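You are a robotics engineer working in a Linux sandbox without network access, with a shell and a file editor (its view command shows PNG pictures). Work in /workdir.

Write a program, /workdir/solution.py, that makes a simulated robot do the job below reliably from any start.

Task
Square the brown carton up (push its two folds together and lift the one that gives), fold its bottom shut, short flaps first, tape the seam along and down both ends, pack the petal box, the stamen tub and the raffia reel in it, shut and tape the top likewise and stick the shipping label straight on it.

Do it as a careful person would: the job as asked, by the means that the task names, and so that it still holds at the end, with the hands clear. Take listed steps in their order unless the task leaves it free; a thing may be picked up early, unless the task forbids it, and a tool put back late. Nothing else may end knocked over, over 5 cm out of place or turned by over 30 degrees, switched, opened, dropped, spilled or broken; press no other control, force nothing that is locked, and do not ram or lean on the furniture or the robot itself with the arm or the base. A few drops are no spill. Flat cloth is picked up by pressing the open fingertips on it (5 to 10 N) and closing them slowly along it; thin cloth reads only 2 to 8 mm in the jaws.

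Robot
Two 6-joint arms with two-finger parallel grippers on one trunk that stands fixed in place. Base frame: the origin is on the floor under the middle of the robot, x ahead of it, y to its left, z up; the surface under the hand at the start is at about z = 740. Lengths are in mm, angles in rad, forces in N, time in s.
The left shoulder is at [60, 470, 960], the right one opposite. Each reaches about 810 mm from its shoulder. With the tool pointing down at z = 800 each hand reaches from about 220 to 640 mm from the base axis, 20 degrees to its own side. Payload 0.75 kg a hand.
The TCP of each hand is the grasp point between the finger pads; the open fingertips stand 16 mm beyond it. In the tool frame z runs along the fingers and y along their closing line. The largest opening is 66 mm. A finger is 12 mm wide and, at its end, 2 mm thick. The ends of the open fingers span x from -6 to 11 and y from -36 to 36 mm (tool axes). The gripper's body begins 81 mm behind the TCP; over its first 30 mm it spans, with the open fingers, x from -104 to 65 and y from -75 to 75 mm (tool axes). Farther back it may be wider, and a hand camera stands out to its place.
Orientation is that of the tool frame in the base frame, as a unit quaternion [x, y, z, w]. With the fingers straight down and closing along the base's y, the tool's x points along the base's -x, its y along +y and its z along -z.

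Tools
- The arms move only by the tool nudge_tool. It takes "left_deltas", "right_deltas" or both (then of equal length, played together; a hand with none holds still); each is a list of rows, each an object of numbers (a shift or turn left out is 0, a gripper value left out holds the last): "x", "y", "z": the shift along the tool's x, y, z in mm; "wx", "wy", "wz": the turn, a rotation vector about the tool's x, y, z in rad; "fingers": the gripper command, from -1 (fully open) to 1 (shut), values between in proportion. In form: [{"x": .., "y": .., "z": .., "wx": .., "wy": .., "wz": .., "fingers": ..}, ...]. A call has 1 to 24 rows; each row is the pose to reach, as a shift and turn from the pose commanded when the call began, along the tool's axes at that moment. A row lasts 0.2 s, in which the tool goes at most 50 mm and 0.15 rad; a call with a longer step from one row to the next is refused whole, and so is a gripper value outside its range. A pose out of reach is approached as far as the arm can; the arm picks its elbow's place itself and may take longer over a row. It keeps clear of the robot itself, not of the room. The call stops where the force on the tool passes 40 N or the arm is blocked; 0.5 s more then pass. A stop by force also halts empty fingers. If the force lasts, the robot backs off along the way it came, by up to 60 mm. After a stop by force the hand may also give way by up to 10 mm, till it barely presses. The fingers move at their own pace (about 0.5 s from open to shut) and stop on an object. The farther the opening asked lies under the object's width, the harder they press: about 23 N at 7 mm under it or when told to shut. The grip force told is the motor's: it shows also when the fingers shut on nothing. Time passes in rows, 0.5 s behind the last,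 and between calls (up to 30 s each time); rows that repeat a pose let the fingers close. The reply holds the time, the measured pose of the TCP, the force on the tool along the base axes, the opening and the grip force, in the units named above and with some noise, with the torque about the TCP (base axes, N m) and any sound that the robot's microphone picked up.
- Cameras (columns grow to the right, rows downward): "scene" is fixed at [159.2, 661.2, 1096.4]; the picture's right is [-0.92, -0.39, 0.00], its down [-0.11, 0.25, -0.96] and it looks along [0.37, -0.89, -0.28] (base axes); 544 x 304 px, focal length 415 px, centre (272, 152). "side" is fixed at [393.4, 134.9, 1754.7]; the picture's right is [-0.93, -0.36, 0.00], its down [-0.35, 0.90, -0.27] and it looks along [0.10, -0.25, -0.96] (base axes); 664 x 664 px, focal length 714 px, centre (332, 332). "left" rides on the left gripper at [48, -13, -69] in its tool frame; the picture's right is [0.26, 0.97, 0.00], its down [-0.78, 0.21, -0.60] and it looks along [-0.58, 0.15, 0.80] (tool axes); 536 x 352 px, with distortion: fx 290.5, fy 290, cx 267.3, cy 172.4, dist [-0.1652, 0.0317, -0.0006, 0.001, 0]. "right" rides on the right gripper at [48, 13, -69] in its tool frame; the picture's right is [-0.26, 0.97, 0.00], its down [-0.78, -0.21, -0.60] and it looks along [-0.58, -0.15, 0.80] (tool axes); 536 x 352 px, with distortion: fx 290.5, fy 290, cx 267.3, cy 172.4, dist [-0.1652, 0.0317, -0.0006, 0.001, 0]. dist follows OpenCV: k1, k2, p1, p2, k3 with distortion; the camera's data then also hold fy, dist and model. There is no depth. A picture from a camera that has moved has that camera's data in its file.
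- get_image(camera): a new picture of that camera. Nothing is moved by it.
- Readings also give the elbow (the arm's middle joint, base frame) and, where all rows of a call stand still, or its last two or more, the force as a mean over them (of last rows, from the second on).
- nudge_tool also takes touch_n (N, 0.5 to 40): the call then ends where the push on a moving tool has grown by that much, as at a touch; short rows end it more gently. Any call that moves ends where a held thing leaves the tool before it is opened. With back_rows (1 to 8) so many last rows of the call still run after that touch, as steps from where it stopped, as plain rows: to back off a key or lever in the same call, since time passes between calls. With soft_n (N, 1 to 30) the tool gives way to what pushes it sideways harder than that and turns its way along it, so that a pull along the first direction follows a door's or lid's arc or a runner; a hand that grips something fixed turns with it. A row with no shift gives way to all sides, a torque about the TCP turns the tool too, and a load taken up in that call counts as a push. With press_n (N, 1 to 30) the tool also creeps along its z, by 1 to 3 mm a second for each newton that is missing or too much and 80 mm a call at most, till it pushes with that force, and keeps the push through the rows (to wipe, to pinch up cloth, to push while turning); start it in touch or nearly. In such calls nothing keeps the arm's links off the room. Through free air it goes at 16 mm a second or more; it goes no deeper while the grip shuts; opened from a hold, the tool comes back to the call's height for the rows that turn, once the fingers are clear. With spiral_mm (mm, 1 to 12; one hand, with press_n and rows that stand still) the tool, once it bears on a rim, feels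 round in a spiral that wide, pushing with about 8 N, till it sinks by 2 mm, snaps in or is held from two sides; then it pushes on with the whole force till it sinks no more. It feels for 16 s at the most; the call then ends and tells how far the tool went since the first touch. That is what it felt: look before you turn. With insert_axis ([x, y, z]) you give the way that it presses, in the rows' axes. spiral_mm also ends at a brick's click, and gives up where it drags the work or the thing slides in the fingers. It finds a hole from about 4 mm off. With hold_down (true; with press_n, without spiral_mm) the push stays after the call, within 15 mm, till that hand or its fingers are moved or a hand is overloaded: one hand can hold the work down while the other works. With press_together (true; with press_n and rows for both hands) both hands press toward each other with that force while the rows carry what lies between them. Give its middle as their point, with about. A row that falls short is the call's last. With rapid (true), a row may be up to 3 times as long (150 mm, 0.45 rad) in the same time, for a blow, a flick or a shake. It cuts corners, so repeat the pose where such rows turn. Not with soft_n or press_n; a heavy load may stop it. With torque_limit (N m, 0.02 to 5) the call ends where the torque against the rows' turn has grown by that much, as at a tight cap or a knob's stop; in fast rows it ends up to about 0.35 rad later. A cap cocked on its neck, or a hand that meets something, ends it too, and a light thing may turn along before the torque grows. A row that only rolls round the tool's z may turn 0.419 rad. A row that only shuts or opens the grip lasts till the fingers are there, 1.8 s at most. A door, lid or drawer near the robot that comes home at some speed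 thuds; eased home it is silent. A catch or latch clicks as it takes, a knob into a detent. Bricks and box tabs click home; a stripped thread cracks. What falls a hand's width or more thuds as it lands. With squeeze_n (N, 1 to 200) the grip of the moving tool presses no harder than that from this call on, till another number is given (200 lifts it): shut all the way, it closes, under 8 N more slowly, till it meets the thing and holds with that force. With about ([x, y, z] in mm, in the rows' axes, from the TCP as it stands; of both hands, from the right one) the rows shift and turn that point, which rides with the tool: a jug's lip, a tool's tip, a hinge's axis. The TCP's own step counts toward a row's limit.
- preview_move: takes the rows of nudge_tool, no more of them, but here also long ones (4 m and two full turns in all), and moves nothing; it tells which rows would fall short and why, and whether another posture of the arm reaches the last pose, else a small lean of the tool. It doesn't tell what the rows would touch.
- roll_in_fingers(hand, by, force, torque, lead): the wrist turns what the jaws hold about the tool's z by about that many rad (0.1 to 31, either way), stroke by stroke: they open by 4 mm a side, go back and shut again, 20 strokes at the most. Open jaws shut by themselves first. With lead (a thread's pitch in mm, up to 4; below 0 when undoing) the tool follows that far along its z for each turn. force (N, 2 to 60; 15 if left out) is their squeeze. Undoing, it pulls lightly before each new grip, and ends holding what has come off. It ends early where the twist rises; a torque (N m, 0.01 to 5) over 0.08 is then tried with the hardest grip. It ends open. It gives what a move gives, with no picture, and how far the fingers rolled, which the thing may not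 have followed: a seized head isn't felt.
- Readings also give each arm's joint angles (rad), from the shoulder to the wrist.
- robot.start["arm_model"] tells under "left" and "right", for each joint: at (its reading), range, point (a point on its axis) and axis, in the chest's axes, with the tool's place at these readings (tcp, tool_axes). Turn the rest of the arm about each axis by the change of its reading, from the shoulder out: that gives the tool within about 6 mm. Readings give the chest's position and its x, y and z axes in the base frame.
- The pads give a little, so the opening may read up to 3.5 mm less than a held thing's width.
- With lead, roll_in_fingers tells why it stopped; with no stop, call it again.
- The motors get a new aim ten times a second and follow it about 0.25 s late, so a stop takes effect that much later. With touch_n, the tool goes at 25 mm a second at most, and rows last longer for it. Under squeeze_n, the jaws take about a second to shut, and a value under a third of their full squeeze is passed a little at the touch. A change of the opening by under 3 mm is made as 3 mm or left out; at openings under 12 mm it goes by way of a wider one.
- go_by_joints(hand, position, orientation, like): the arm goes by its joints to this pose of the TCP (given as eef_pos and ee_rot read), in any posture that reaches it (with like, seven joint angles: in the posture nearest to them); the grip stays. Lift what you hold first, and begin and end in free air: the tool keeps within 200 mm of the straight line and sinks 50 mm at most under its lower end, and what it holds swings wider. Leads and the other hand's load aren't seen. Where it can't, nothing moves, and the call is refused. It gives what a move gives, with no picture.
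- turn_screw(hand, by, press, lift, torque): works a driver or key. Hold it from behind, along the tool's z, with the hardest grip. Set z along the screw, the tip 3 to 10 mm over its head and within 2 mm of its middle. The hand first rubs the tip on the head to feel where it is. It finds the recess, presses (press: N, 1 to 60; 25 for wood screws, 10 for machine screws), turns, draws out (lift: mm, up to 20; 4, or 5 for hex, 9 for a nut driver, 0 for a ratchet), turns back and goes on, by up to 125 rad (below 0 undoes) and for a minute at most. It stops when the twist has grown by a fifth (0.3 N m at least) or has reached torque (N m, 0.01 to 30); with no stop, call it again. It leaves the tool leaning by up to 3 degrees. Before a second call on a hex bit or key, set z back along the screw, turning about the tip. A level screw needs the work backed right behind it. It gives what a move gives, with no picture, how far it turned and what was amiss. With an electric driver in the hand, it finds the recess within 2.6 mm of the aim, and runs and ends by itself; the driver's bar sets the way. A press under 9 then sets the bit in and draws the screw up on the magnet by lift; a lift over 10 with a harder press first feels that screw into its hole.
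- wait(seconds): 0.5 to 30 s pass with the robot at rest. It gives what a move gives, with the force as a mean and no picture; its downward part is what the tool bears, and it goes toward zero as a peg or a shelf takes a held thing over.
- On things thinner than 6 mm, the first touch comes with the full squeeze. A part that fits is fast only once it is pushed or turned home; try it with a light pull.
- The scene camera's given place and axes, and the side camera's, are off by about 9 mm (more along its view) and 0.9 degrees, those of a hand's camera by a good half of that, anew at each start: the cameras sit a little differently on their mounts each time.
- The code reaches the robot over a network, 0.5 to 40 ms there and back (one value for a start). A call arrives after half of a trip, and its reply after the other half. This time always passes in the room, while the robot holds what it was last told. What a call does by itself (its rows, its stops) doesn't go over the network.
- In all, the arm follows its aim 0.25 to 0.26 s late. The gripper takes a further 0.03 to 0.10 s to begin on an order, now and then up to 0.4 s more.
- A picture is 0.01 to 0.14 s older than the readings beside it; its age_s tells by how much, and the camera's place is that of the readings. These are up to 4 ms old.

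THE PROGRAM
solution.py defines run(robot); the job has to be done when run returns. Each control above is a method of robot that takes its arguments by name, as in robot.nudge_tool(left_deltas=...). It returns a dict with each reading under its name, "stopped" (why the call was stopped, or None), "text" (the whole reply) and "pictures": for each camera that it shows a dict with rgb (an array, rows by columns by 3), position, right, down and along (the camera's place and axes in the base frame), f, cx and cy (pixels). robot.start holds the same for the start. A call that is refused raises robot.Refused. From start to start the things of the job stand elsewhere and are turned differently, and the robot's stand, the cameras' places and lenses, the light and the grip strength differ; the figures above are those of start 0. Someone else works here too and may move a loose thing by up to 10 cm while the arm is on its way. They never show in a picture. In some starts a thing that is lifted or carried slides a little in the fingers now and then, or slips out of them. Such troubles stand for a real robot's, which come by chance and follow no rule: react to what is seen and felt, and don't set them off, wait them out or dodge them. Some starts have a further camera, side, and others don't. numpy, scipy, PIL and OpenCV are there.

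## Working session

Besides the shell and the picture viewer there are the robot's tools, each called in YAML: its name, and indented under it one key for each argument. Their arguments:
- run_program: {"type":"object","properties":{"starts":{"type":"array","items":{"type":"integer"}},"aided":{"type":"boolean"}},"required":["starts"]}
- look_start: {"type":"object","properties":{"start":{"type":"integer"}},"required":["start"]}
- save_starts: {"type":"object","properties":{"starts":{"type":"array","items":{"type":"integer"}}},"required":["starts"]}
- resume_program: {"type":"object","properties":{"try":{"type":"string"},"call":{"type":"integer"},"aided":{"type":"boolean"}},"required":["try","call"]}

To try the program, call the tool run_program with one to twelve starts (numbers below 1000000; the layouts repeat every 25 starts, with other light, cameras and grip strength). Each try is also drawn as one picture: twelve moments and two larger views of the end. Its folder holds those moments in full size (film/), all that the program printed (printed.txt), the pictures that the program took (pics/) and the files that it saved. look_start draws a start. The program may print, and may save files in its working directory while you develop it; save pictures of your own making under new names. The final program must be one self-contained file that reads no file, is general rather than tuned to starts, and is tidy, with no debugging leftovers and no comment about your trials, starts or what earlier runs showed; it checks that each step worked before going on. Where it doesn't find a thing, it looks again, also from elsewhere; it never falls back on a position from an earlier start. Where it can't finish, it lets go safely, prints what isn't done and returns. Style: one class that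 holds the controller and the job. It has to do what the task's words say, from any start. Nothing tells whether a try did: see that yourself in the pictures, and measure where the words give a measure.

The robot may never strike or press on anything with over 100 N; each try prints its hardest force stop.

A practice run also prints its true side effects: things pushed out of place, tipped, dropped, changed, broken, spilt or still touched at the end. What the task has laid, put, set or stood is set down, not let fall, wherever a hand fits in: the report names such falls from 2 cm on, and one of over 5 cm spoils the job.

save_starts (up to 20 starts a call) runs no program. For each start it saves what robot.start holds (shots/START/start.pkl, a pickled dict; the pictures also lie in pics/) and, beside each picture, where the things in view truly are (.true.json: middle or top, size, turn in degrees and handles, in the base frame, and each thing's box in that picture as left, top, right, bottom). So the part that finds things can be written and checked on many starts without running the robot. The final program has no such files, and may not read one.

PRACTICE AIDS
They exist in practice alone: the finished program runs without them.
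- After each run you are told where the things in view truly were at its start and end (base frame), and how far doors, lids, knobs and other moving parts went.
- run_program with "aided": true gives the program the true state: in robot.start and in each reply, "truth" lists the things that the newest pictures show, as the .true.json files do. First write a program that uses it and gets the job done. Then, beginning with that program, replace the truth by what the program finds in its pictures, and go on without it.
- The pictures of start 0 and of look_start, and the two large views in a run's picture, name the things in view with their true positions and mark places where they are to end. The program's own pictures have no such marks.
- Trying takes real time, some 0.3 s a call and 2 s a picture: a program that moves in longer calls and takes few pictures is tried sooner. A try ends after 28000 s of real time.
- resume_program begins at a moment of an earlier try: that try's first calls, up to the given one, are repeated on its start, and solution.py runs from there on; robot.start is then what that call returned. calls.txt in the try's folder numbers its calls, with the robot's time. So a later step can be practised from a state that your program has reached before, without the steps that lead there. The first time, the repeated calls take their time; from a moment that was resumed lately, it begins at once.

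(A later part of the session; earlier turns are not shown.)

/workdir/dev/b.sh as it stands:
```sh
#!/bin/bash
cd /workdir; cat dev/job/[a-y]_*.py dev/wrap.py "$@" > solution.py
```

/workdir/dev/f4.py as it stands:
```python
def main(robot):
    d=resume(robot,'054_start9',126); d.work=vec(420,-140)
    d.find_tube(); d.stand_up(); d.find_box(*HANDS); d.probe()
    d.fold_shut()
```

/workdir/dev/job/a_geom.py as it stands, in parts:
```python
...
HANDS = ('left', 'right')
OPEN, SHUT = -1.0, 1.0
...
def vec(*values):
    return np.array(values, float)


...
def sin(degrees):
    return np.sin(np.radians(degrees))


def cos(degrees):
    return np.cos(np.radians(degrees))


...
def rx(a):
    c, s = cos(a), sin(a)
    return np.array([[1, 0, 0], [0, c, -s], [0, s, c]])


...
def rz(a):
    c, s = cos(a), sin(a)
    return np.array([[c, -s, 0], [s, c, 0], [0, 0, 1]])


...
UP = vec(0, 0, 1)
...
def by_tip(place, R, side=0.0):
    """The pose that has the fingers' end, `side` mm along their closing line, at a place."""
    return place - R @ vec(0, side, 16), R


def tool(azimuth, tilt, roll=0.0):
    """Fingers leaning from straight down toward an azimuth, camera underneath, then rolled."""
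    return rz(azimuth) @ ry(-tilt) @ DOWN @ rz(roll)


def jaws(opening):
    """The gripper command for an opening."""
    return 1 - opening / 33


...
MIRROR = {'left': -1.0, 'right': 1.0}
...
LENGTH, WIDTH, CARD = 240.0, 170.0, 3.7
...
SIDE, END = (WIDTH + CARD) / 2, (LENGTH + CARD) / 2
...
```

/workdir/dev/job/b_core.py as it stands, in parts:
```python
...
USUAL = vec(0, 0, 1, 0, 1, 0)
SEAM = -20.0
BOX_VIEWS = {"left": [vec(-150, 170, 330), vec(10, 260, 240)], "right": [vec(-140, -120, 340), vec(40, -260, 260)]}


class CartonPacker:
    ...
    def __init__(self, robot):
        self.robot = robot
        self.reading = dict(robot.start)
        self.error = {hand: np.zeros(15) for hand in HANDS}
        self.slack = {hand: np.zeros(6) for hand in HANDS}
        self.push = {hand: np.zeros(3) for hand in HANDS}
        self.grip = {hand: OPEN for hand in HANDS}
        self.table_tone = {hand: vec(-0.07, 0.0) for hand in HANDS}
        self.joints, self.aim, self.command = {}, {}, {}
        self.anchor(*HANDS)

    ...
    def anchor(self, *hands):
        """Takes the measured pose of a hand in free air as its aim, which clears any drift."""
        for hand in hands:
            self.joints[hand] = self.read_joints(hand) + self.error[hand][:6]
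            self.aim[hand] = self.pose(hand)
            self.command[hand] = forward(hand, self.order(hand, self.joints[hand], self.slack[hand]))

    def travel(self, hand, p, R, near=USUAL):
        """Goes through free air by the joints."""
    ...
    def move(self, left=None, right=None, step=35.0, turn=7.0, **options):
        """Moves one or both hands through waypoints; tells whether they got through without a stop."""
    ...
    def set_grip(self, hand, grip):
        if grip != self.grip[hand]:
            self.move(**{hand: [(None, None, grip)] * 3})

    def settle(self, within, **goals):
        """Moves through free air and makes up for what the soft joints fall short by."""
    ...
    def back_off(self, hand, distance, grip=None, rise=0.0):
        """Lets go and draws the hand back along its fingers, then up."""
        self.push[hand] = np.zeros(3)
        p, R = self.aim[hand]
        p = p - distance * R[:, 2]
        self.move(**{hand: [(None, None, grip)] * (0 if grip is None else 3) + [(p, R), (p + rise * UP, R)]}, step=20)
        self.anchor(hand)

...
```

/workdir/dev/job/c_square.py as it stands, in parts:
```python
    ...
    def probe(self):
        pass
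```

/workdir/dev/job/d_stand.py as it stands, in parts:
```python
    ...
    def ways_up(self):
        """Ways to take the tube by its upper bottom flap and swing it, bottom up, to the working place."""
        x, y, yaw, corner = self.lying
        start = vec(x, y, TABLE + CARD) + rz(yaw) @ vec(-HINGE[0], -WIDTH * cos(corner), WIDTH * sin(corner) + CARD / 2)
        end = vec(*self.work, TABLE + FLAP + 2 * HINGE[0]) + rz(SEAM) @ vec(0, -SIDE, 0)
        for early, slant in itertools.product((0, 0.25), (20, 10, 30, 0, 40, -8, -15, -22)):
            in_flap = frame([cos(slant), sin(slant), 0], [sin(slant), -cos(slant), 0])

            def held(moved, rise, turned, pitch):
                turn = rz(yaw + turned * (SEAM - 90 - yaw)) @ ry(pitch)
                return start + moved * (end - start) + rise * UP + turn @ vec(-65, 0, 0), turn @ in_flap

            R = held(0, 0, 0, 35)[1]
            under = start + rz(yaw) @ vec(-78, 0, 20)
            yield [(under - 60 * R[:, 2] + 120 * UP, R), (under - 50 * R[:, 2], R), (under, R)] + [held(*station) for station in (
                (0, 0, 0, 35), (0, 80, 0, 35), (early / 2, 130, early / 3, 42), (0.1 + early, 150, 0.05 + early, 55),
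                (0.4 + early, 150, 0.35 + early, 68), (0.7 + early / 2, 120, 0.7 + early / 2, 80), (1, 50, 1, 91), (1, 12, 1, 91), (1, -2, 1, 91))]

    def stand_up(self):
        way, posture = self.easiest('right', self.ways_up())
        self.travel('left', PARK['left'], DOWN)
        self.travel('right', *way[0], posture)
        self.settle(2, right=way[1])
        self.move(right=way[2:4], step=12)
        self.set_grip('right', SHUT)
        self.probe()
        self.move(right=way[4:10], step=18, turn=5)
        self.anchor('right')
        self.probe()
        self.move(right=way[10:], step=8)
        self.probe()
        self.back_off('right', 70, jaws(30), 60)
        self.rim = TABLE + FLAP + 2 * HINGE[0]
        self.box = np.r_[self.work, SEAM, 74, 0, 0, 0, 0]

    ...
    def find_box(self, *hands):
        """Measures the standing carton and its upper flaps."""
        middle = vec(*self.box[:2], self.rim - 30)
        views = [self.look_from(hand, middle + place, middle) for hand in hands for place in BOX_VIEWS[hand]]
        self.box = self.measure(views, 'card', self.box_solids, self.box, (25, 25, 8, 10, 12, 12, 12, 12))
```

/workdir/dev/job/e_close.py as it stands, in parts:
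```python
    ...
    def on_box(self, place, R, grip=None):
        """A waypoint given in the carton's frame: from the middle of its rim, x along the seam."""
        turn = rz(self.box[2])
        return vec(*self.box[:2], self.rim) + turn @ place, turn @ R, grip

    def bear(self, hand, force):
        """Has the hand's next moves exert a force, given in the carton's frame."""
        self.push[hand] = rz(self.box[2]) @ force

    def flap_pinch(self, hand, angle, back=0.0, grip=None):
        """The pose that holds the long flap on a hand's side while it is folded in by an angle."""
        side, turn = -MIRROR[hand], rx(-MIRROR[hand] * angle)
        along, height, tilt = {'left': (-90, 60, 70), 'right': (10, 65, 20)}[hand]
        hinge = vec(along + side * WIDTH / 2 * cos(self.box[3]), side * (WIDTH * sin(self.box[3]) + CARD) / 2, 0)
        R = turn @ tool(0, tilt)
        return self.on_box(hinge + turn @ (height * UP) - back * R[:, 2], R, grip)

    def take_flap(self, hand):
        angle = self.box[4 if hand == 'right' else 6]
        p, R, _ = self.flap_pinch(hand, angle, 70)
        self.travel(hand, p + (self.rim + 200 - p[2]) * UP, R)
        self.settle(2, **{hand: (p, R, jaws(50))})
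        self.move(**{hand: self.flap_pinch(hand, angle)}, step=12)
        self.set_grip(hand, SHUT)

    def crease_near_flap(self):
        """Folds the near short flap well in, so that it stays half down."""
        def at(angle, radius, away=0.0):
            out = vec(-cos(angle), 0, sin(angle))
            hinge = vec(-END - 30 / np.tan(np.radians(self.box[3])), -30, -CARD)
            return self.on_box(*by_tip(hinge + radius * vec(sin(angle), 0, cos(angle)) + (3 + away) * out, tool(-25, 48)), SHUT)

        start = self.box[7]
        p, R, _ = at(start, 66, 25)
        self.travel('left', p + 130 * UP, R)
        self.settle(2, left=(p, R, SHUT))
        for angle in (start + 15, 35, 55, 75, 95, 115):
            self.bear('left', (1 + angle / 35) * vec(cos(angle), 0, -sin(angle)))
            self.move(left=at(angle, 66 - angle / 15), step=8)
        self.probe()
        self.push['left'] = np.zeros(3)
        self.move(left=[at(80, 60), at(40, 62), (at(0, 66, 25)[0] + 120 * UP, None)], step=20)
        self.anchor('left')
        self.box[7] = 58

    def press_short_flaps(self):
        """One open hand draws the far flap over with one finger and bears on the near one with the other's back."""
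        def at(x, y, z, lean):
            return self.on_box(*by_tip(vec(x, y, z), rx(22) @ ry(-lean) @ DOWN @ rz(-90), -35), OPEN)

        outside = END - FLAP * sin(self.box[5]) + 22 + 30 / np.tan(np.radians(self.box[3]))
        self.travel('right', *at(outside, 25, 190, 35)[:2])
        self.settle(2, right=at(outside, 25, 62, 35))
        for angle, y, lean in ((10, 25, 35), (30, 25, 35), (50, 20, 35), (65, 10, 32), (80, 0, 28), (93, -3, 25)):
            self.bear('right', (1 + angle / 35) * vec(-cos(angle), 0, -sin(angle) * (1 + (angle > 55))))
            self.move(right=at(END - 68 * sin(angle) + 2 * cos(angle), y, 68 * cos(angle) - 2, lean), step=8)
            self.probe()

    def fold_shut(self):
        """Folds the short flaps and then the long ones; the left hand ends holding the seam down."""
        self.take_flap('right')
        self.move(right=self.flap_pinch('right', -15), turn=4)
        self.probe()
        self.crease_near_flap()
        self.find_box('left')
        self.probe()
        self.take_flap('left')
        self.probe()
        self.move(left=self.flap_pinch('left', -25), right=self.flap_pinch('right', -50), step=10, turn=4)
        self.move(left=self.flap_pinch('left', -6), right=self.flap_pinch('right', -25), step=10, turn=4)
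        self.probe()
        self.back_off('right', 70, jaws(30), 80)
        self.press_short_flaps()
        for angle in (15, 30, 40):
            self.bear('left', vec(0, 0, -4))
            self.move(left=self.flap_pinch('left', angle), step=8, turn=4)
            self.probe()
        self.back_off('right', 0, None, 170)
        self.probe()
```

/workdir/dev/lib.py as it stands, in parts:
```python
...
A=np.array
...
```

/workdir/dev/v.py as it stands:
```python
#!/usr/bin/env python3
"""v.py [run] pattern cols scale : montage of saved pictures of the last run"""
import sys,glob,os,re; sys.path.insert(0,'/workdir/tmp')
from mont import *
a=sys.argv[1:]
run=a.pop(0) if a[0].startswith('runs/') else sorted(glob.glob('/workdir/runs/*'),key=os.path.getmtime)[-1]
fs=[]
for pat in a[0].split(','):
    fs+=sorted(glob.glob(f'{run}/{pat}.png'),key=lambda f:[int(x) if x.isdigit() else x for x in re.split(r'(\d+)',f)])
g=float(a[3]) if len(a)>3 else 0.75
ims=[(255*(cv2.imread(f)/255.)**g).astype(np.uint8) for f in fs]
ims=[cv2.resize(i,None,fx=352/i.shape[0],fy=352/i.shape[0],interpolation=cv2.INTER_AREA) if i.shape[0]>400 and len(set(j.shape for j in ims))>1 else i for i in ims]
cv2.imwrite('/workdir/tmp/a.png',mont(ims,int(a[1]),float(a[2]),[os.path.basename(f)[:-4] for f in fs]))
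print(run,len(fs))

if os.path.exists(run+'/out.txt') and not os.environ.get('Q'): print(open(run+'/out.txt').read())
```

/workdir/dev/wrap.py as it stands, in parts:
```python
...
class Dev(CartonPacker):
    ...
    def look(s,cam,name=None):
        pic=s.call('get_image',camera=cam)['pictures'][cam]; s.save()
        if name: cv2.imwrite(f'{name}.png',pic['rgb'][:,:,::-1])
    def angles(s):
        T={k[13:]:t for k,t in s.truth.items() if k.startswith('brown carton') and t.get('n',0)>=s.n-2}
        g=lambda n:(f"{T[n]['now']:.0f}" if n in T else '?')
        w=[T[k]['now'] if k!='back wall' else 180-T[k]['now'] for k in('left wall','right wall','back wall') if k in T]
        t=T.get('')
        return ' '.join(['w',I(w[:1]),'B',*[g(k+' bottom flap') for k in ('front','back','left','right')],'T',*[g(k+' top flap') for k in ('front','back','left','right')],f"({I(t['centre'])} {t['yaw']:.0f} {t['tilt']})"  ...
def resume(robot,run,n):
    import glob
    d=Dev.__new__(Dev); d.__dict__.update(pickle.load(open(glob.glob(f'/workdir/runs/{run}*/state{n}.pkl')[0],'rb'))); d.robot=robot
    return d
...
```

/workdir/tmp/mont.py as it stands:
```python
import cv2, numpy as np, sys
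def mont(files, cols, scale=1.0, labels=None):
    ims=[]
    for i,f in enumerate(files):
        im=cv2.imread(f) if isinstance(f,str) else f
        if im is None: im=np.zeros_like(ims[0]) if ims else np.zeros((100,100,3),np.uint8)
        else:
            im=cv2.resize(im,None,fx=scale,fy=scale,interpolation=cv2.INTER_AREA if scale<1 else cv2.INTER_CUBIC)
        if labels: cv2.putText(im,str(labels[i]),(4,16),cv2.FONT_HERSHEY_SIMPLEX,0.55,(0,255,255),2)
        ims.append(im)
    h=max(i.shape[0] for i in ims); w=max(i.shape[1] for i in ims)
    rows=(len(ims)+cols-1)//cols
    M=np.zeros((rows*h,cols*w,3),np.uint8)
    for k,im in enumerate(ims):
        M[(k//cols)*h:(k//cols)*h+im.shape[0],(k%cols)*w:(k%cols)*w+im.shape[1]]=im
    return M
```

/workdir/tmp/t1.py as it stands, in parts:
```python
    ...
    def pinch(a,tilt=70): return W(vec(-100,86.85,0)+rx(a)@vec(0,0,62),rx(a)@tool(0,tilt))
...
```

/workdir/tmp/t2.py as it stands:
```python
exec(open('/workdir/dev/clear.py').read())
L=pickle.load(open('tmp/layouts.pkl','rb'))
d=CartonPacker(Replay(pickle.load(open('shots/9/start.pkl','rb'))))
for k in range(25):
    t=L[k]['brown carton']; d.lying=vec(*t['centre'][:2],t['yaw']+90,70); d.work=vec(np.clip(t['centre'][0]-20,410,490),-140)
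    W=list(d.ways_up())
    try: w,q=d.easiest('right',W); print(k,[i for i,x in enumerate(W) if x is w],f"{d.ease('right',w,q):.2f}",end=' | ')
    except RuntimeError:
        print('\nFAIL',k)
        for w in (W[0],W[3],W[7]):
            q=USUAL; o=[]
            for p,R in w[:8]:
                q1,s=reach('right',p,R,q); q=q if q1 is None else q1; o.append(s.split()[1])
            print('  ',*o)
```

```bash
cd /workdir && cat > dev/f5.py <<'E'
def main(robot):
    d=resume(robot,'059_start9',98); left=rz(-13.3)[:,1]; p=d.aim['right'][0]
    for v in ((40,15),(80,25),(130,30),(190,30)):
        d.move(right=(p-left*v[0]+UP*v[1],None),step=10); d.probe()
E
dev/b.sh dev/f5.py
```

```text
(no output)
```

resume_program:
  try: "059_start9"
  call: 98
  aided: true

```text
start 9: the program ran to its end; ended at 113 s after 8 calls; force stops 0; side effects: none; picture: runs/060_start9/film.png
truly, at the start (base frame, mm): brown carton middle [433.0, -36.0, 742.0], turned -104.0 degrees; petal box middle [319.0, 286.0, 760.0], turned -106.0 degrees; brown carton inside top [390.0, -25.0, 828.0], turned -104.0 degrees; stamen tub middle [453.0, 343.0, 769.0], turned -90.0 degrees; raffia reel middle [442.0, 235.0, 765.0], turned -84.0 degrees; shipping label middle [560.0, 308.0, 815.0], turned -118.0 degrees; brown carton left bottom flap middle [354.0, 19.0, 749.0], turned to 0.0 degrees (shut 90.0, open 0.0); brown carton front bottom flap middle [342.0, -14.0, 742.0], turned to 0.0 degrees (shut 90.0, open 0.0); brown carton left wall middle [441.0, -2.0, 749.0], turned to 2.0 degrees (shut 90.0, open 0.0); brown carton back bottom flap middle [302.0, -179.0, 752.0], turned to 0.0 degrees (shut 90.0, open 0.0); brown carton back wall middle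 [393.0, -201.0, 752.0], turned to 178.0 degrees (shut 90.0, open 0.0); brown carton left top flap middle [529.0, -23.0, 749.0], turned to 0.0 degrees (shut 90.0, open 0.0); brown carton front top flap middle [524.0, -58.0, 742.0], turned to 0.0 degrees (shut 90.0, open 0.0); brown carton back top flap middle [484.0, -223.0, 752.0], turned to 0.0 degrees (shut 90.0, open 0.0); label feeder middle [583.0, 296.0, 777.0], turned -118.0 degrees; carton leaflet middle [776.0, -47.0, 873.0], turned -77.0 degrees
truly, at the end (base frame, mm): brown carton middle [434.0, -69.0, 742.0], turned -104.0 degrees; petal box middle [319.0, 286.0, 760.0], turned -106.0 degrees; brown carton inside top [391.0, -59.0, 828.0], turned -104.0 degrees; stamen tub middle [453.0, 343.0, 769.0], turned -90.0 degrees; raffia reel middle [442.0, 235.0, 765.0], turned -84.0 degrees; shipping label middle [560.0, 308.0, 815.0], turned -118.0 degrees; brown carton left wall middle [460.0, 38.0, 828.0], turned to 82.1 degrees (shut 90.0, open 0.0); brown carton left bottom flap middle [373.0, 59.0, 828.0], turned to 0.0 degrees (shut 90.0, open 0.0); brown carton left top flap middle [548.0, 16.0, 828.0], turned to 0.0 degrees (shut 90.0, open 0.0); brown carton right wall middle [402.0, -199.0, 828.0], turned to 82.1 degrees (shut 90.0, open 0.0); brown carton right bottom flap middle [315.0, -178.0, 827.0], turned to 0.1 degrees (shut 90.0, open 0.0); brown carton right top flap middle [490.0, -220.0, 827.0], turned to -0.0 degrees (shut 90.0, open 0.0); brown carton front bottom flap middle [343.0, -47.0, 742.0], turned to 0.3 degrees (shut 90.0, open 0.0); brown carton front top flap middle [525.0, -92.0, 742.0], turned to 0.5 degrees (shut 90.0, open 0.0); brown carton back wall middle [429.0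, -92.0, 914.0], turned to 97.9 degrees (shut 90.0, open 0.0); brown carton back bottom flap middle [337.0, -70.0, 914.0], turned to 0.0 degrees (shut 90.0, open 0.0)
truly, parts that move: brown carton left bottom flap turns from 90 (shut) to 0 (open) degrees: 0 at the start, 0 to 0 on the way, 0 at the end; brown carton front bottom flap turns from 90 (shut) to 0 (open) degrees: 0 at the start, 0 to 0.3 on the way, 0.3 at the end; brown carton left wall turns from 90 (shut) to 0 (open) degrees: 2 at the start, 2 to 135 on the way, 82.1 at the end; brown carton back bottom flap turns from 90 (shut) to 0 (open) degrees: 0 at the start, 0 to 0 on the way, 0 at the end; brown carton back wall turns from 90 (shut) to 0 (open) degrees: 178 at the start, 45 to 178 on the way, 97.9 at the end; brown carton left top flap turns from 90 (shut) to 0 (open) degrees: 0 at the start, 0 to 0 on the way, 0 at the end; brown carton front top flap turns from 90 (shut) to 0 (open) degrees: 0 at the start, 0 to 0.5 on the way, 0.5 at the end; brown carton back top flap turns from 90 (shut) to 0 (open) degrees: 0 at the start, 0 to 0 on the way, 0 at the end
```

```bash
cd /workdir && cat runs/060*/out.txt | cut -c1-170
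```

```text
[100] l p=471,104,757 e=0,2,1 F=-3,1,2 r p=415,-136,923 e=-2,-1,2 F=6,5,-3 w 108 B 0 0 0 0 T ? 0 0 -0 (434,-69,742 -104 0)
[102] l p=471,104,757 e=0,2,1 F=-1,0,3 r p=406,-175,933 e=-2,0,1 F=7,4,-2 w 90 B 0 0 0 0 T ? 0 0 -0 (434,-69,742 -104 0)
[104] l p=471,103,756 e=0,1,0 F=-2,2,2 r p=394,-223,939 e=-3,0,2 F=5,3,-3 w 82 B 0 0 0 0 T ? 0 0 -0 (434,-69,742 -104 0)
[106] l p=471,103,756 e=0,1,0 F=-1,1,2 r p=381,-281,937 e=-2,0,1 F=7,2,-2 w 82 B 0 0 0 0 T 0 0 0 -0 (434,-69,742 -104 0)
```

```bash
cd /workdir && cat dev/e17.py; cat dev/mk.sh; cat runs/034*/out.txt | cut -c1-150 | tail -12; ls runs/034*/state* | tail -3
```

```text
def run(robot):
    d=resume(robot,'030_start9',90)
    tip=A([0,0,16.]); S=lambda a:np.sin(np.radians(a)); K=lambda a:np.cos(np.radians(a))
    RL=tool(-62,58)
    def L(u,v): return (A([468,6-u,923+v])-RL@tip,RL,1)
    d.move(right=[(d.aim['right'][0]+[1,0,0],None,1)]*4); d.look('scene'); d.angles()
    d.move(left=d.via('left',*L(-60,160)[:2]))
    d.move(left=L(-30,68),step=20); d.anchor('left'); d.look('scene','a0'); d.angles()
    def go(*As,name=None):
        d.move(left=[L(r*S(a),r*K(a)) for a,r in As],step=8,show=False); d.look('scene',name); d.angles()
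    go((0,68)); go((15,68)); go((30,65),name='a1'); go((45,60)); go((0,65))
    go((45,60),(60,55),name='a2'); go((75,50),(90,45),name='a3'); d.show(); d.look('left','a4'); go((60,50),(20,60),(0,60))
    go((60,50),(90,45),(105,42),name='a5'); go((120,40)); d.show(); go((90,45),(60,50),(30,60),(0,60),name='a6')
#!/bin/bash
cat /workdir/dev/lib.py "$@" > /workdir/solution.py
    wall 80 bot FBLR -3 -6 28 -0 top 0 0 0 1 ('327,-94,876', -90.0, 90)
    wall 80 bot FBLR -2 -6 11 -0 top 0 -0 0 1 ('326,-94,876', -90.0, 90)
    wall 85 bot FBLR -2 -6 46 -0 top 1 -0 0 1 ('325,-109,876', -90.0, 90)
    wall 86 bot FBLR -4 -6 62 -0 top 1 -0 0 1 ('324,-109,877', -90.0, 90)
[109] l p=468,-29,960 e=7,-2,28 F=5,-2,13 w=0.0 g=19
[109] r p=506,-128,997 e=5,-4,4 F=-2,-2,1 w=2.6 g=24
    wall 86 bot FBLR -2 -6 30 -0 top 1 -0 0 1 ('324,-110,876', -90.0, 90)
    wall 92 bot FBLR -2 -6 98 -0 top 1 0 0 1 ('324,-126,876', -90.0, 90)
    wall 92 bot FBLR -2 -6 107 -0 top 1 0 0 1 ('324,-126,877', -90.0, 90)
[116] l p=465,-23,932 e=3,-6,20 F=4,-7,10 w=0.0 g=19
[116] r p=505,-128,998 e=4,-2,4 F=-2,-2,2 w=2.6 g=24
    wall 92 bot FBLR -2 -6 55 -0 top 2 -0 0 1 ('323,-126,877', -90.0, 90)
runs/034_start9/state97.pkl
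runs/034_start9/state98.pkl
runs/034_start9/state99.pkl
```

```bash
cd /workdir && head -12 runs/034*/out.txt | cut -c1-100; cat > dev/e32.py <<'E'
def run(robot):
    d=resume(robot,'034_start9',118)
    tip=A([0,0,16.]); S=lambda a:np.sin(np.radians(a)); K=lambda a:np.cos(np.radians(a))
    RL=tool(-62,58)
    def L(u,v): return (A([468,6-u,923+v])-RL@tip,RL,1)
    def go(*As,name=None):
        d.move(left=[L(r*S(a),r*K(a)) for a,r in As],step=8,show=False); d.look('scene',name); d.angles()
    for k in range(3):
        go((60,50),(90,45),(105,42),(120,40)); go((90,45),(60,50),(30,60),(0,60))
E
dev/mk.sh dev/e32.py
```

```text
[91] r p=502,-125,998 e=1,0,5 F=-9,-6,0 w=2.6 g=24
    wall 75 bot FBLR 0 -6 0 -0 top 0 0 0 1 ('327,-75,876', -90.0, 90)
[93] l p=461,76,1093 e=0,-2,1 F=-7,4,-2
[94] l p=460,46,1003 e=-2,-2,3 F=1,0,3 w=0.0 g=18
    wall 75 bot FBLR 0 -6 0 -0 top 0 0 0 1 ('327,-75,876', -90.0, 90)
    wall 75 bot FBLR 0 -6 2 -0 top 0 0 0 1 ('327,-75,876', -90.0, 90)
    wall 76 bot FBLR -0 -6 10 -0 top 0 0 0 1 ('329,-78,877', -90.0, 90)
    wall 77 bot FBLR -2 -6 18 -0 top 0 0 0 1 ('329,-84,876', -90.0, 90)
    wall 80 bot FBLR -3 -6 28 -0 top 0 0 0 1 ('327,-94,876', -90.0, 90)
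    wall 80 bot FBLR -2 -6 11 -0 top 0 -0 0 1 ('326,-94,876', -90.0, 90)
    wall 85 bot FBLR -2 -6 46 -0 top 1 -0 0 1 ('325,-109,876', -90.0, 90)
    wall 86 bot FBLR -4 -6 62 -0 top 1 -0 0 1 ('324,-109,877', -90.0, 90)
```

resume_program:
  try: "034_start9"
  call: 118
  aided: true

```text
start 9: the program ran to its end; ended at 197 s after 12 calls; force stops 0; side effects: carton back bottom is still touched; picture: runs/061_start9/film.png
truly, at the start (base frame, mm): brown carton middle [433.0, -36.0, 742.0], turned -104.0 degrees; petal box middle [319.0, 286.0, 760.0], turned -106.0 degrees; brown carton inside top [390.0, -25.0, 828.0], turned -104.0 degrees; stamen tub middle [453.0, 343.0, 769.0], turned -90.0 degrees; raffia reel middle [442.0, 235.0, 765.0], turned -84.0 degrees; shipping label middle [560.0, 308.0, 815.0], turned -118.0 degrees; brown carton left bottom flap middle [354.0, 19.0, 749.0], turned to 0.0 degrees (shut 90.0, open 0.0); brown carton front bottom flap middle [342.0, -14.0, 742.0], turned to 0.0 degrees (shut 90.0, open 0.0); brown carton left wall middle [441.0, -2.0, 749.0], turned to 2.0 degrees (shut 90.0, open 0.0); brown carton back bottom flap middle [302.0, -179.0, 752.0], turned to 0.0 degrees (shut 90.0, open 0.0); brown carton back wall middle [393.0, -201.0, 752.0], turned to 178.0 degrees (shut 90.0, open 0.0); brown carton left top flap middle [529.0, -23.0, 749.0], turned to 0.0 degrees (shut 90.0, open 0.0); brown carton front top flap middle [524.0, -58.0, 742.0], turned to 0.0 degrees (shut 90.0, open 0.0); brown carton back top flap middle [484.0, -223.0, 752.0], turned to 0.0 degrees (shut 90.0, open 0.0); label feeder middle [583.0, 296.0, 777.0], turned -118.0 degrees; carton leaflet middle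 [776.0, -47.0, 873.0], turned -77.0 degrees
truly, at the end (base frame, mm): brown carton middle [322.0, -124.0, 877.0], turned -90.0 degrees; petal box middle [319.0, 286.0, 760.0], turned -106.0 degrees; brown carton inside top [409.0, -123.0, 922.0], turned -90.0 degrees; stamen tub middle [453.0, 343.0, 769.0], turned -90.0 degrees; raffia reel middle [440.0, 237.0, 765.0], turned -85.0 degrees; shipping label middle [560.0, 308.0, 815.0], turned -118.0 degrees; brown carton back bottom flap middle [500.0, -117.0, 971.0], turned to -6.0 degrees (shut 90.0, open 0.0); brown carton left bottom flap middle [410.0, -37.0, 944.0], turned to 61.7 degrees (shut 90.0, open 0.0); brown carton left wall middle [409.0, 1.0, 876.0], turned to 91.6 degrees (shut 90.0, open 0.0); brown carton back wall middle [496.0, -118.0, 877.0], turned to 88.4 degrees (shut 90.0, open 0.0); brown carton right bottom flap middle [409.0, -242.0, 968.0], turned to -0.0 degrees (shut 90.0, open 0.0); brown carton front bottom flap middle [321.0, -123.0, 971.0], turned to -1.4 degrees (shut 90.0, open 0.0); brown carton left top flap middle [409.0, 0.0, 786.0], turned to 0.0 degrees (shut 90.0, open 0.0); brown carton back top flap middle [497.0, -119.0, 784.0], turned to -1.2 degrees (shut 90.0, open 0.0); brown carton front top flap middle [324.0, -125.0, 784.0], turned to 2.1 degrees (shut 90.0, open 0.0); carton leaflet middle [776.0, -47.0, 873.0], turned -77.0 degrees
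truly, parts that move: brown carton left bottom flap turns from 90 (shut) to 0 (open) degrees: 0 at the start, 0 to 107.2 on the way, 61.7 at the end; brown carton front bottom flap turns from 90 (shut) to 0 (open) degrees: 0 at the start, -3.7 to 0.1 on the way, -1.4 at the end; brown carton left wall turns from 90 (shut) to 0 (open) degrees: 2 at the start, 2 to 135 on the way, 91.6 at the end; brown carton back bottom flap turns from 90 (shut) to 0 (open) degrees: 0 at the start, -19.9 to 0.1 on the way, -6 at the end; brown carton back wall turns from 90 (shut) to 0 (open) degrees: 178 at the start, 45 to 178 on the way, 88.4 at the end; brown carton left top flap turns from 90 (shut) to 0 (open) degrees: 0 at the start, 0 to 0 on the way, 0 at the end; brown carton front top flap turns from 90 (shut) to 0 (open) degrees: 0 at the start, 0 to 3.9 on the way, 2.1 at the end; brown carton back top flap turns from 90 (shut) to 0 (open) degrees: 0 at the start, -1.2 to 0.1 on the way, -1.2 at the end
```

```bash
cd /workdir && cat runs/061*/out.txt | cut -c1-170
```

```text
    wall 92 bot FBLR -2 -6 107 -0 top 2 -0 0 1 ('323,-125,877', -90.0, 90)
    wall 92 bot FBLR -1 -6 58 -0 top 2 -1 0 1 ('323,-125,877', -90.0, 90)
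    wall 92 bot FBLR -1 -6 107 -0 top 2 -1 0 1 ('323,-125,877', -90.0, 90)
    wall 92 bot FBLR -1 -6 60 -0 top 2 -1 0 1 ('323,-124,877', -90.0, 90)
    wall 92 bot FBLR -1 -6 107 -0 top 2 -1 0 1 ('322,-124,877', -90.0, 90)
    wall 92 bot FBLR -1 -6 62 -0 top 2 -1 0 1 ('322,-124,877', -90.0, 90)
```

```bash
cd /workdir
python3 - <<'E'
f='dev/job/d_stand.py'; s=open(f).read()
s=s.replace("""for early, slant in itertools.product((0, 0.25), (20, 10, 30, 0, 40, -8, -15, -22)):""","""for early, first, slant in itertools.product((0, 0.25), (25, 35, 15), (20, 10, 30, 0, -8, -15, -22)):""")
s=s.replace("turn @ vec(-65, 0, 0)","turn @ vec(-58, 0, 0)")
s=s.replace("""            R = held(0, 0, 0, 35)[1]
            under = start + rz(yaw) @ vec(-78, 0, 20)
            yield [(under - 60 * R[:, 2] + 120 * UP, R), (under - 50 * R[:, 2], R), (under, R)] + [held(*station) for station in (
                (0, 0, 0, 35), (0, 80, 0, 35), (early""","""            p, R = held(0, 0, 0, 0)[0], held(0, 0, 0, first)[1]
            yield [(p - 65 * R[:, 2] + 120 * UP, R), (p - 60 * R[:, 2], R), (p, R)] + [held(*station) for station in (
                (0, 80, 0, first), (early""")
s=s.replace("self.move(right=way[2:4], step=12)","self.move(right=way[2], step=12)").replace("way[4:10]","way[3:9]").replace("way[10:]","way[9:]")
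open(f,'w').write(s)
f='dev/job/e_close.py'; s=open(f).read()
a=s.index("    def flap_pinch"); b=s.index("    def press_short")
s=s[:a]+'''    def flap_pinch(self, hand, angle, back=0.0, grip=None):
        """The pose that holds the long flap on a hand's side while it is folded in by an angle."""
        side, turn = -MIRROR[hand], rx(-MIRROR[hand] * angle)
        along, height, tilt = self.pinch[hand]
        hinge = vec(along + side * WIDTH / 2 * cos(self.box[3]), side * (WIDTH * sin(self.box[3]) + CARD) / 2, 0)
        R = turn @ tool(0, tilt)
        return self.on_box(hinge + turn @ (height * UP) - back * R[:, 2], R, grip)

    def take_flap(self, hand, along, height, tilt):
        """Pinches the long flap on a hand's side."""
        self.pinch[hand] = along, height, tilt
        angle = self.box[LONG_FLAP[hand]]
        p, R, _ = self.flap_pinch(hand, angle, 65)
        self.travel(hand, p + (self.rim + 200 - p[2]) * UP, R)
        self.settle(2, **{hand: (p, R, jaws(44))})
        self.move(**{hand: self.flap_pinch(hand, angle)}, step=12)
        self.set_grip(hand, SHUT)

    def splay(self):
        """Bends the long flaps outward, out of the short ones' way."""
        self.take_flap('right', 10, 62, 20)
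        self.take_flap('left', -70, 70, 45)
        self.probe()
        for angle in (-52, -24):
            self.move(**{hand: self.flap_pinch(hand, angle) for hand in HANDS}, step=10, turn=5)
            self.probe()
        self.box[list(LONG_FLAP.values())] = -24
        self.back_off('left', 70, jaws(30), 60)

    def crease_near_flap(self):
        """Folds the near short flap well in, close by the flap that is held, so that it stays half down."""
        corner = vec(-END - WIDTH / 2 * cos(self.box[3]), -WIDTH / 2 * sin(self.box[3]), -CARD)

        def at(angle, radius, away=0.0):
            across = self.box[3] + (90 - self.box[3]) * np.clip((angle - 45) / 40, 0, 1)
            place = rz(across - 90) @ (vec(radius * sin(angle), 30, radius * cos(angle)) + (3 + away) * vec(-cos(angle), 0, sin(angle)))
            return self.on_box(*by_tip(corner + place, tool(-30, 48)), SHUT)

        start = self.box[7]
        p, R, _ = at(start, 66, 20)
        self.travel('left', p + 130 * UP, R)
        self.settle(2, left=(p, R, SHUT))
        for angle in (start + 15, 35, 55, 75, 95, 115):
            self.bear('left', (1 + angle / 35) * vec(cos(angle), 0, -sin(angle)))
            self.move(left=at(angle, 66 - angle / 15), step=8)
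            self.probe()
        self.push['left'] = np.zeros(3)
        self.move(left=[at(80, 60), at(40, 62), (at(0, 66, 25)[0] + 120 * UP, None)], step=20)
        self.anchor('left')
        self.box[7] = 58

'''+s[b:]
s=s.replace("""22 + 30 / np.tan(np.radians(self.box[3]))
        self.travel('right', *at(outside, 25, 190, 35)[:2])
        self.settle(2, right=at(outside, 25, 62, 35))
        for angle, y, lean in ((10, 25, 35), (30, 25, 35), (50, 20, 35), (65, 10, 32), (80, 0, 28), (93, -3, 25)):""","""20
        self.travel('right', *at(outside, 55, 190, 35)[:2])
        self.settle(2, right=at(outside, 55, 62, 35))
        for angle, y, lean in ((10, 55, 35), (30, 55, 35), (50, 48, 35), (65, 30, 32), (80, 8, 28), (93, -3, 25)):""")
a=s.index("        self.take_flap('right')\n"); b=s.index("        self.press_short_flaps()")
s=s[:a]+'''        self.splay()
        self.crease_near_flap()
        self.find_box('left')
        self.probe()
        self.take_flap('left', -90, 60, 70)
        self.probe()
        self.back_off('right', 70, jaws(30), 80)
        self.square_frame()
'''+s[b:]
s=s.replace("""    def fold_shut(self):""","""    def square_frame(self):
        \"\"\"Sets the carton's frame to where it will be once it has come square behind the left wall.\"\"\"
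        corner = self.box[3]
        self.box[:2] += (rz(self.box[2]) @ vec(cos(corner), sin(corner) - 1, 0))[:2] * WIDTH / 2
        self.box[3] = 90

    def fold_shut(self):""")
s=s.replace("for angle in (15, 30, 40):","for angle in (0, 15, 30, 40):")
open(f,'w').write(s)
f='dev/job/b_core.py'; s=open(f).read()
s=s.replace("SEAM = -20.0\n","SEAM = -20.0\nLONG_FLAP = {'right': 4, 'left': 6}\n").replace("self.joints, self.aim, self.command = {}, {}, {}","self.joints, self.aim, self.command, self.pinch = {}, {}, {}, {}")
s=s.replace('''{"left": [vec(-150, 170, 330), vec(10, 260, 240)], "right": [vec(-140, -120, 340), vec(40, -260, 260)]}''',"{'left': [vec(-150, 190, 360), vec(10, 320, 270)], 'right': [vec(-140, -130, 370), vec(30, -300, 280)]}")
open(f,'w').write(s)
E
sed -i 's/d.work=vec(420,-140)/d.work=vec(420,-140); d.pinch={}/' dev/f4.py; python3 tmp/t2.py; dev/b.sh dev/f4.py; python3 dev/mock.py 054 126
```

```text
0 [0] 0.55 | 1 [8] 0.39 | 2 [8] 0.39 | 3 [1] 0.46 | 4 [8] 0.45 | 5 [12] 0.10 | 6 [3] 0.27 | 7 [1] 0.41 | 8 [8] 0.44 | 9 [9] 0.33 | 10 [0] 0.48 | 11 [0] 0.41 | 12 [1] 0.49 | 13 [0] 0.41 | 14 [1] 0.48 | 15 [0] 0.55 | 16 [11] 0.24 | 17 [0] 0.54 | 18 [3] 0.38 | 19 [1] 0.47 | 20 [3] 0.29 | 21 [3] 0.31 | 22 [0] 0.41 | 23 [1] 0.47 | 24 [1] 0.53 | mock ok
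```

resume_program:
  try: "054_start9"
  call: 126
  aided: true

```text
start 9: the program ran to its end; ended at 244 s after 107 calls; force stops 0; side effects: carton front bottom is still touched; carton right bottom is still touched; picture: runs/062_start9/film.png
truly, at the start (base frame, mm): brown carton middle [433.0, -36.0, 742.0], turned -104.0 degrees; petal box middle [319.0, 286.0, 760.0], turned -106.0 degrees; brown carton inside top [390.0, -25.0, 828.0], turned -104.0 degrees; stamen tub middle [453.0, 343.0, 769.0], turned -90.0 degrees; raffia reel middle [442.0, 235.0, 765.0], turned -84.0 degrees; shipping label middle [560.0, 308.0, 815.0], turned -118.0 degrees; brown carton left bottom flap middle [354.0, 19.0, 749.0], turned to 0.0 degrees (shut 90.0, open 0.0); brown carton front bottom flap middle [342.0, -14.0, 742.0], turned to 0.0 degrees (shut 90.0, open 0.0); brown carton left wall middle [441.0, -2.0, 749.0], turned to 2.0 degrees (shut 90.0, open 0.0); brown carton back bottom flap middle [302.0, -179.0, 752.0], turned to 0.0 degrees (shut 90.0, open 0.0); brown carton back wall middle [393.0, -201.0, 752.0], turned to 178.0 degrees (shut 90.0, open 0.0); brown carton left top flap middle [529.0, -23.0, 749.0], turned to 0.0 degrees (shut 90.0, open 0.0); brown carton front top flap middle [524.0, -58.0, 742.0], turned to 0.0 degrees (shut 90.0, open 0.0); brown carton back top flap middle [484.0, -223.0, 752.0], turned to 0.0 degrees (shut 90.0, open 0.0); label feeder middle [583.0, 296.0, 777.0], turned -118.0 degrees; carton leaflet middle [776.0, -47.0, 873.0], turned -77.0 degrees
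truly, at the end (base frame, mm): brown carton middle [507.0, -134.0, 894.0], turned 171.0 degrees; petal box middle [319.0, 286.0, 760.0], turned -106.0 degrees; brown carton inside top [493.0, -225.0, 927.0], turned 171.0 degrees; stamen tub middle [453.0, 343.0, 769.0], turned -90.0 degrees; raffia reel middle [442.0, 235.0, 765.0], turned -84.0 degrees; shipping label middle [560.0, 308.0, 815.0], turned -118.0 degrees; brown carton front bottom flap middle [506.0, -140.0, 988.0], turned to -8.0 degrees (shut 90.0, open 0.0); brown carton right bottom flap middle [331.0, -194.0, 972.0], turned to 14.9 degrees (shut 90.0, open 0.0); brown carton left bottom flap middle [556.0, -217.0, 974.0], turned to 15.3 degrees (shut 90.0, open 0.0); brown carton right wall middle [325.0, -174.0, 885.0], turned to 52.1 degrees (shut 90.0, open 0.0); brown carton back bottom flap middle [380.0, -279.0, 965.0], turned to -19.0 degrees (shut 90.0, open 0.0); brown carton back wall middle [384.0, -253.0, 876.0], turned to 127.9 degrees (shut 90.0, open 0.0); brown carton left wall middle [565.0, -213.0, 885.0], turned to 52.1 degrees (shut 90.0, open 0.0); brown carton right top flap middle [327.0, -162.0, 796.0], turned to -1.4 degrees (shut 90.0, open 0.0); brown carton front top flap middle [509.0, -122.0, 801.0], turned to 1.0 degrees (shut 90.0, open 0.0); brown carton back top flap middle [385.0, -245.0, 783.0], turned to -4.6 degrees (shut 90.0, open 0.0)
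truly, parts that move: brown carton left bottom flap turns from 90 (shut) to 0 (open) degrees: 0 at the start, 0 to 38.7 on the way, 15.3 at the end; brown carton front bottom flap turns from 90 (shut) to 0 (open) degrees: 0 at the start, -40.8 to 0.1 on the way, -8 at the end; brown carton left wall turns from 90 (shut) to 0 (open) degrees: 2 at the start, 2 to 78.8 on the way, 52.1 at the end; brown carton back bottom flap turns from 90 (shut) to 0 (open) degrees: 0 at the start, -43.2 to 0.1 on the way, -19 at the end; brown carton back wall turns from 90 (shut) to 0 (open) degrees: 178 at the start, 101.2 to 178 on the way, 127.9 at the end; brown carton left top flap turns from 90 (shut) to 0 (open) degrees: 0 at the start, -1.3 to 0 on the way, -1.2 at the end; brown carton front top flap turns from 90 (shut) to 0 (open) degrees: 0 at the start, -2.1 to 3.2 on the way, 1 at the end; brown carton back top flap turns from 90 (shut) to 0 (open) degrees: 0 at the start, -4.8 to 6 on the way, -4.6 at the end
```

```bash
cd /workdir && python3 dev/v.py 'p*' 5 0.4
```

```text
/workdir/runs/062_start9 26
  seen card [439.1 -28.1 -14.   65.8] [0.6 0.5 0.3 0.2] 102 55
[140] l p=299,332,1110 e=-1,2,0 F=3,-2,1 r p=318,-67,902 e=1,2,1 F=-2,-5,2 w=3.5 w 31 B 0 -15 0 -0 T 3 0 0 1 (445,36,768 -110 13)
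[143] l p=298,333,1110 e=-2,3,0 F=2,-2,0 r p=390,-220,1032 e=0,0,0 F=5,7,1 w=2.6 w 72 B 0 -6 0 -0 T ? 0 -1 1 (480,-89,895 161 85)
[145] l p=298,333,1110 e=-2,3,0 F=2,-1,0 r p=393,-222,995 e=3,0,12 F=-2,3,15 w=2.6 w 74 B 0 -3 0 -0 T ? 0 -1 1 (490,-83,876 161 90)
  seen card [ 442.7 -150.6  -19.8   74.    -1.6    3.     0.8    0.5] [0.4 0.4 0.2 0.3 0.3 0.5 0.4 0.4] 357 132
[160] l p=434,109,1126 e=0,1,3 F=-5,3,-3 r p=452,-386,1114 e=0,0,2 F=1,0,2 w 74 B 0 -3 0 -0 T ? 0 -1 ? (490,-83,876 161 90)
[170] l p=429,-57,1003 e=2,0,6 F=-5,10,0 w=2.6 r p=403,-228,989 e=2,-1,0 F=0,2,8 w=2.6 w 74 B -2 -3 0 -0 T 1 1 ? 1 (490,-85,876 160 90)
  TEXT 171 ["left hand out of reach, approached as far as the arm can: row 10 (row 10: the arm can't take that pose from this posture; short by 8.0 mm and 0.052 ra"]
[171] l p=444,-12,984 e=0,0,0 F=5,-6,0 w=2.6 r p=389,-266,972 e=0,0,0 F=5,6,2 w=3.2 
[172] l p=444,-12,984 e=0,0,0 F=5,-6,0 w=2.6 r p=389,-266,972 e=0,0,0 F=5,6,2 w=3.2 w 74 B -41 -43 0 -0 T 0 1 ? 1 (489,-86,876 160 90)
[174] l p=437,-27,996 e=0,2,5 F=-3,6,0 w=2.6 r p=393,-251,985 e=0,-2,1 F=-3,-3,0 w=2.6 w 74 B -26 -26 0 -0 T 0 1 ? 1 (487,-85,876 160 90)
[180] l p=305,-150,999 e=5,3,1 F=-4,12,-2 r p=393,-250,984 e=-1,-1,0 F=-2,-3,1 w=2.6 w 56 B -18 -25 0 6 T ? 1 -1 1 (526,-124,877 160 90)
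[182] l p=323,-161,989 e=7,4,1 F=-3,14,-1 r p=393,-249,985 e=0,-1,1 F=-4,-3,2 w=2.6 w 35 B -18 -24 0 7 T 0 -0 -1 1 (552,-179,878 160 91)
[184] l p=336,-164,971 e=8,6,-2 F=-4,13,-1 r p=393,-249,985 e=0,-1,1 F=-2,-3,2 w=2.6 w 27 B -18 -24 0 6 T 0 -0 ? 1 (557,-203,877 160 91)
[186] l p=341,-160,949 e=5,5,-4 F=1,-1,3 r p=393,-249,985 e=0,-1,1 F=-3,-3,3 w=2.6 w 27 B -18 -24 0 3 T 0 -0 ? 1 (557,-203,877 160 91)
[188] l p=339,-157,926 e=2,4,-6 F=0,-1,4 r p=393,-249,985 e=0,-1,1 F=-2,-3,3 w=2.6 w 29 B -18 -24 0 1 T 0 1 ? 0 (556,-197,877 160 90)
[190] l p=329,-157,905 e=-3,3,-7 F=0,0,1 r p=393,-249,985 e=0,-1,1 F=-3,-2,2 w=2.6 w 30 B -18 -24 0 1 T 0 1 ? 0 (555,-192,877 160 90)
  seen card [ 454.7 -166.2  -20.    59.9  -21.9   -0.9  -20.4   59.1] [ 0.5  0.5  0.3  0.4  1.2  0.9  0.8 11.7] 158 75
[199] l p=464,108,1115 e=0,1,4 F=4,-2,4 r p=394,-249,985 e=0,-1,1 F=-2,0,2 w=2.6 w 60 B -18 -22 0 1 T ? -0 -1 0 (517,-110,883 160 92)
[206] l p=444,-62,985 e=0,-2,1 F=-5,5,2 w=2.6 r p=394,-249,985 e=1,-1,1 F=-1,0,2 w=2.6 w 58 B -22 -25 0 1 T 0 2 ? 0 (526,-121,877 159 90)
[213] l p=447,-60,985 e=3,-1,1 F=-3,4,2 w=2.6 r p=583,-164,981 e=3,-2,-5 F=11,5,0 w=66.1 w 58 B -21 -19 10 1 T 0 ? -1 0 (529,-120,877 159 90)
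[215] l p=446,-61,985 e=2,-2,1 F=-3,4,2 w=2.6 r p=562,-158,976 e=3,-3,-2 F=14,5,2 w=66.1 w 58 B -21 -19 22 1 T -0 ? -1 0 (527,-122,877 158 90)
[217] l p=445,-62,985 e=2,-2,1 F=-4,3,2 w=2.6 r p=543,-159,965 e=3,-3,2 F=12,4,4 w=66.1 w 58 B -21 -19 36 1 T -0 ? -1 0 (526,-123,876 158 90)
[219] l p=443,-63,985 e=0,-4,1 F=-5,3,1 w=2.6 r p=530,-174,959 e=7,-5,9 F=12,5,8 w=66.1 w 58 B -21 -19 38 1 T -1 ? -1 0 (524,-125,876 157 90)
[221] l p=442,-64,984 e=-1,-4,0 F=-5,4,2 w=2.6 r p=519,-192,951 e=9,-3,16 F=13,5,11 w 59 B -22 -19 38 1 T -2 4 -1 0 (523,-126,876 157 90)
[223] l p=442,-64,984 e=-1,-5,0 F=-5,3,2 w=2.6 r p=515,-202,946 e=10,-2,24 F=12,5,15 w 59 B -22 -21 39 1 T -2 4 -1 ? (522,-126,876 157 90)
[225] l p=429,-83,993 e=-7,-4,6 F=-8,13,4 w=6.4 r p=516,-206,946 e=12,-6,24 F=11,-1,15 w 58 B -21 -19 38 1 T 1 5 -1 ? (512,-131,881 163 92)
[227] l p=421,-101,999 e=-10,-7,13 F=-9,12,5 w=10.7 r p=517,-209,946 e=13,-10,24 F=11,-2,16 w=66.1 w 57 B -19 -19 35 2 T 1 6 -1 ? (504,-137,884 168 93)
  TEXT 228 ['stopped in row 4 (left hand): the arm was blocked; the commanded pose is now the measured one']
[228] l p=413,-116,999 e=0,0,0 F=-1,-4,2 w=10.7 
[229] l p=413,-116,999 e=0,0,0 F=-1,-4,2 w=10.7 r p=519,-211,948 e=15,-11,27 F=2,1,2 w 54 B -11 -19 21 11 T 1 -1 -1 ? (502,-136,887 171 94)
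  TEXT 230 ['stopped in row 6 (left hand): the arm was blocked; the commanded pose is now the measured one']
[230] l p=413,-123,1001 e=0,0,0 F=2,-14,3 w=13.6 
[231] l p=413,-123,1001 e=0,0,0 F=2,-14,3 w=13.6 r p=522,-215,948 e=18,-16,27 F=2,1,2 w 52 B -10 -19 18 14 T 1 -5 -1 ? (508,-137,893 171 97)
[233] l p=413,-123,1003 e=0,0,2 F=2,-12,2 w=11.3 r p=514,-217,1115 e=0,0,0 F=-1,0,-4 w 52 B -8 -19 15 15 T 1 -5 -1 -1 (507,-134,894 171 98)
```

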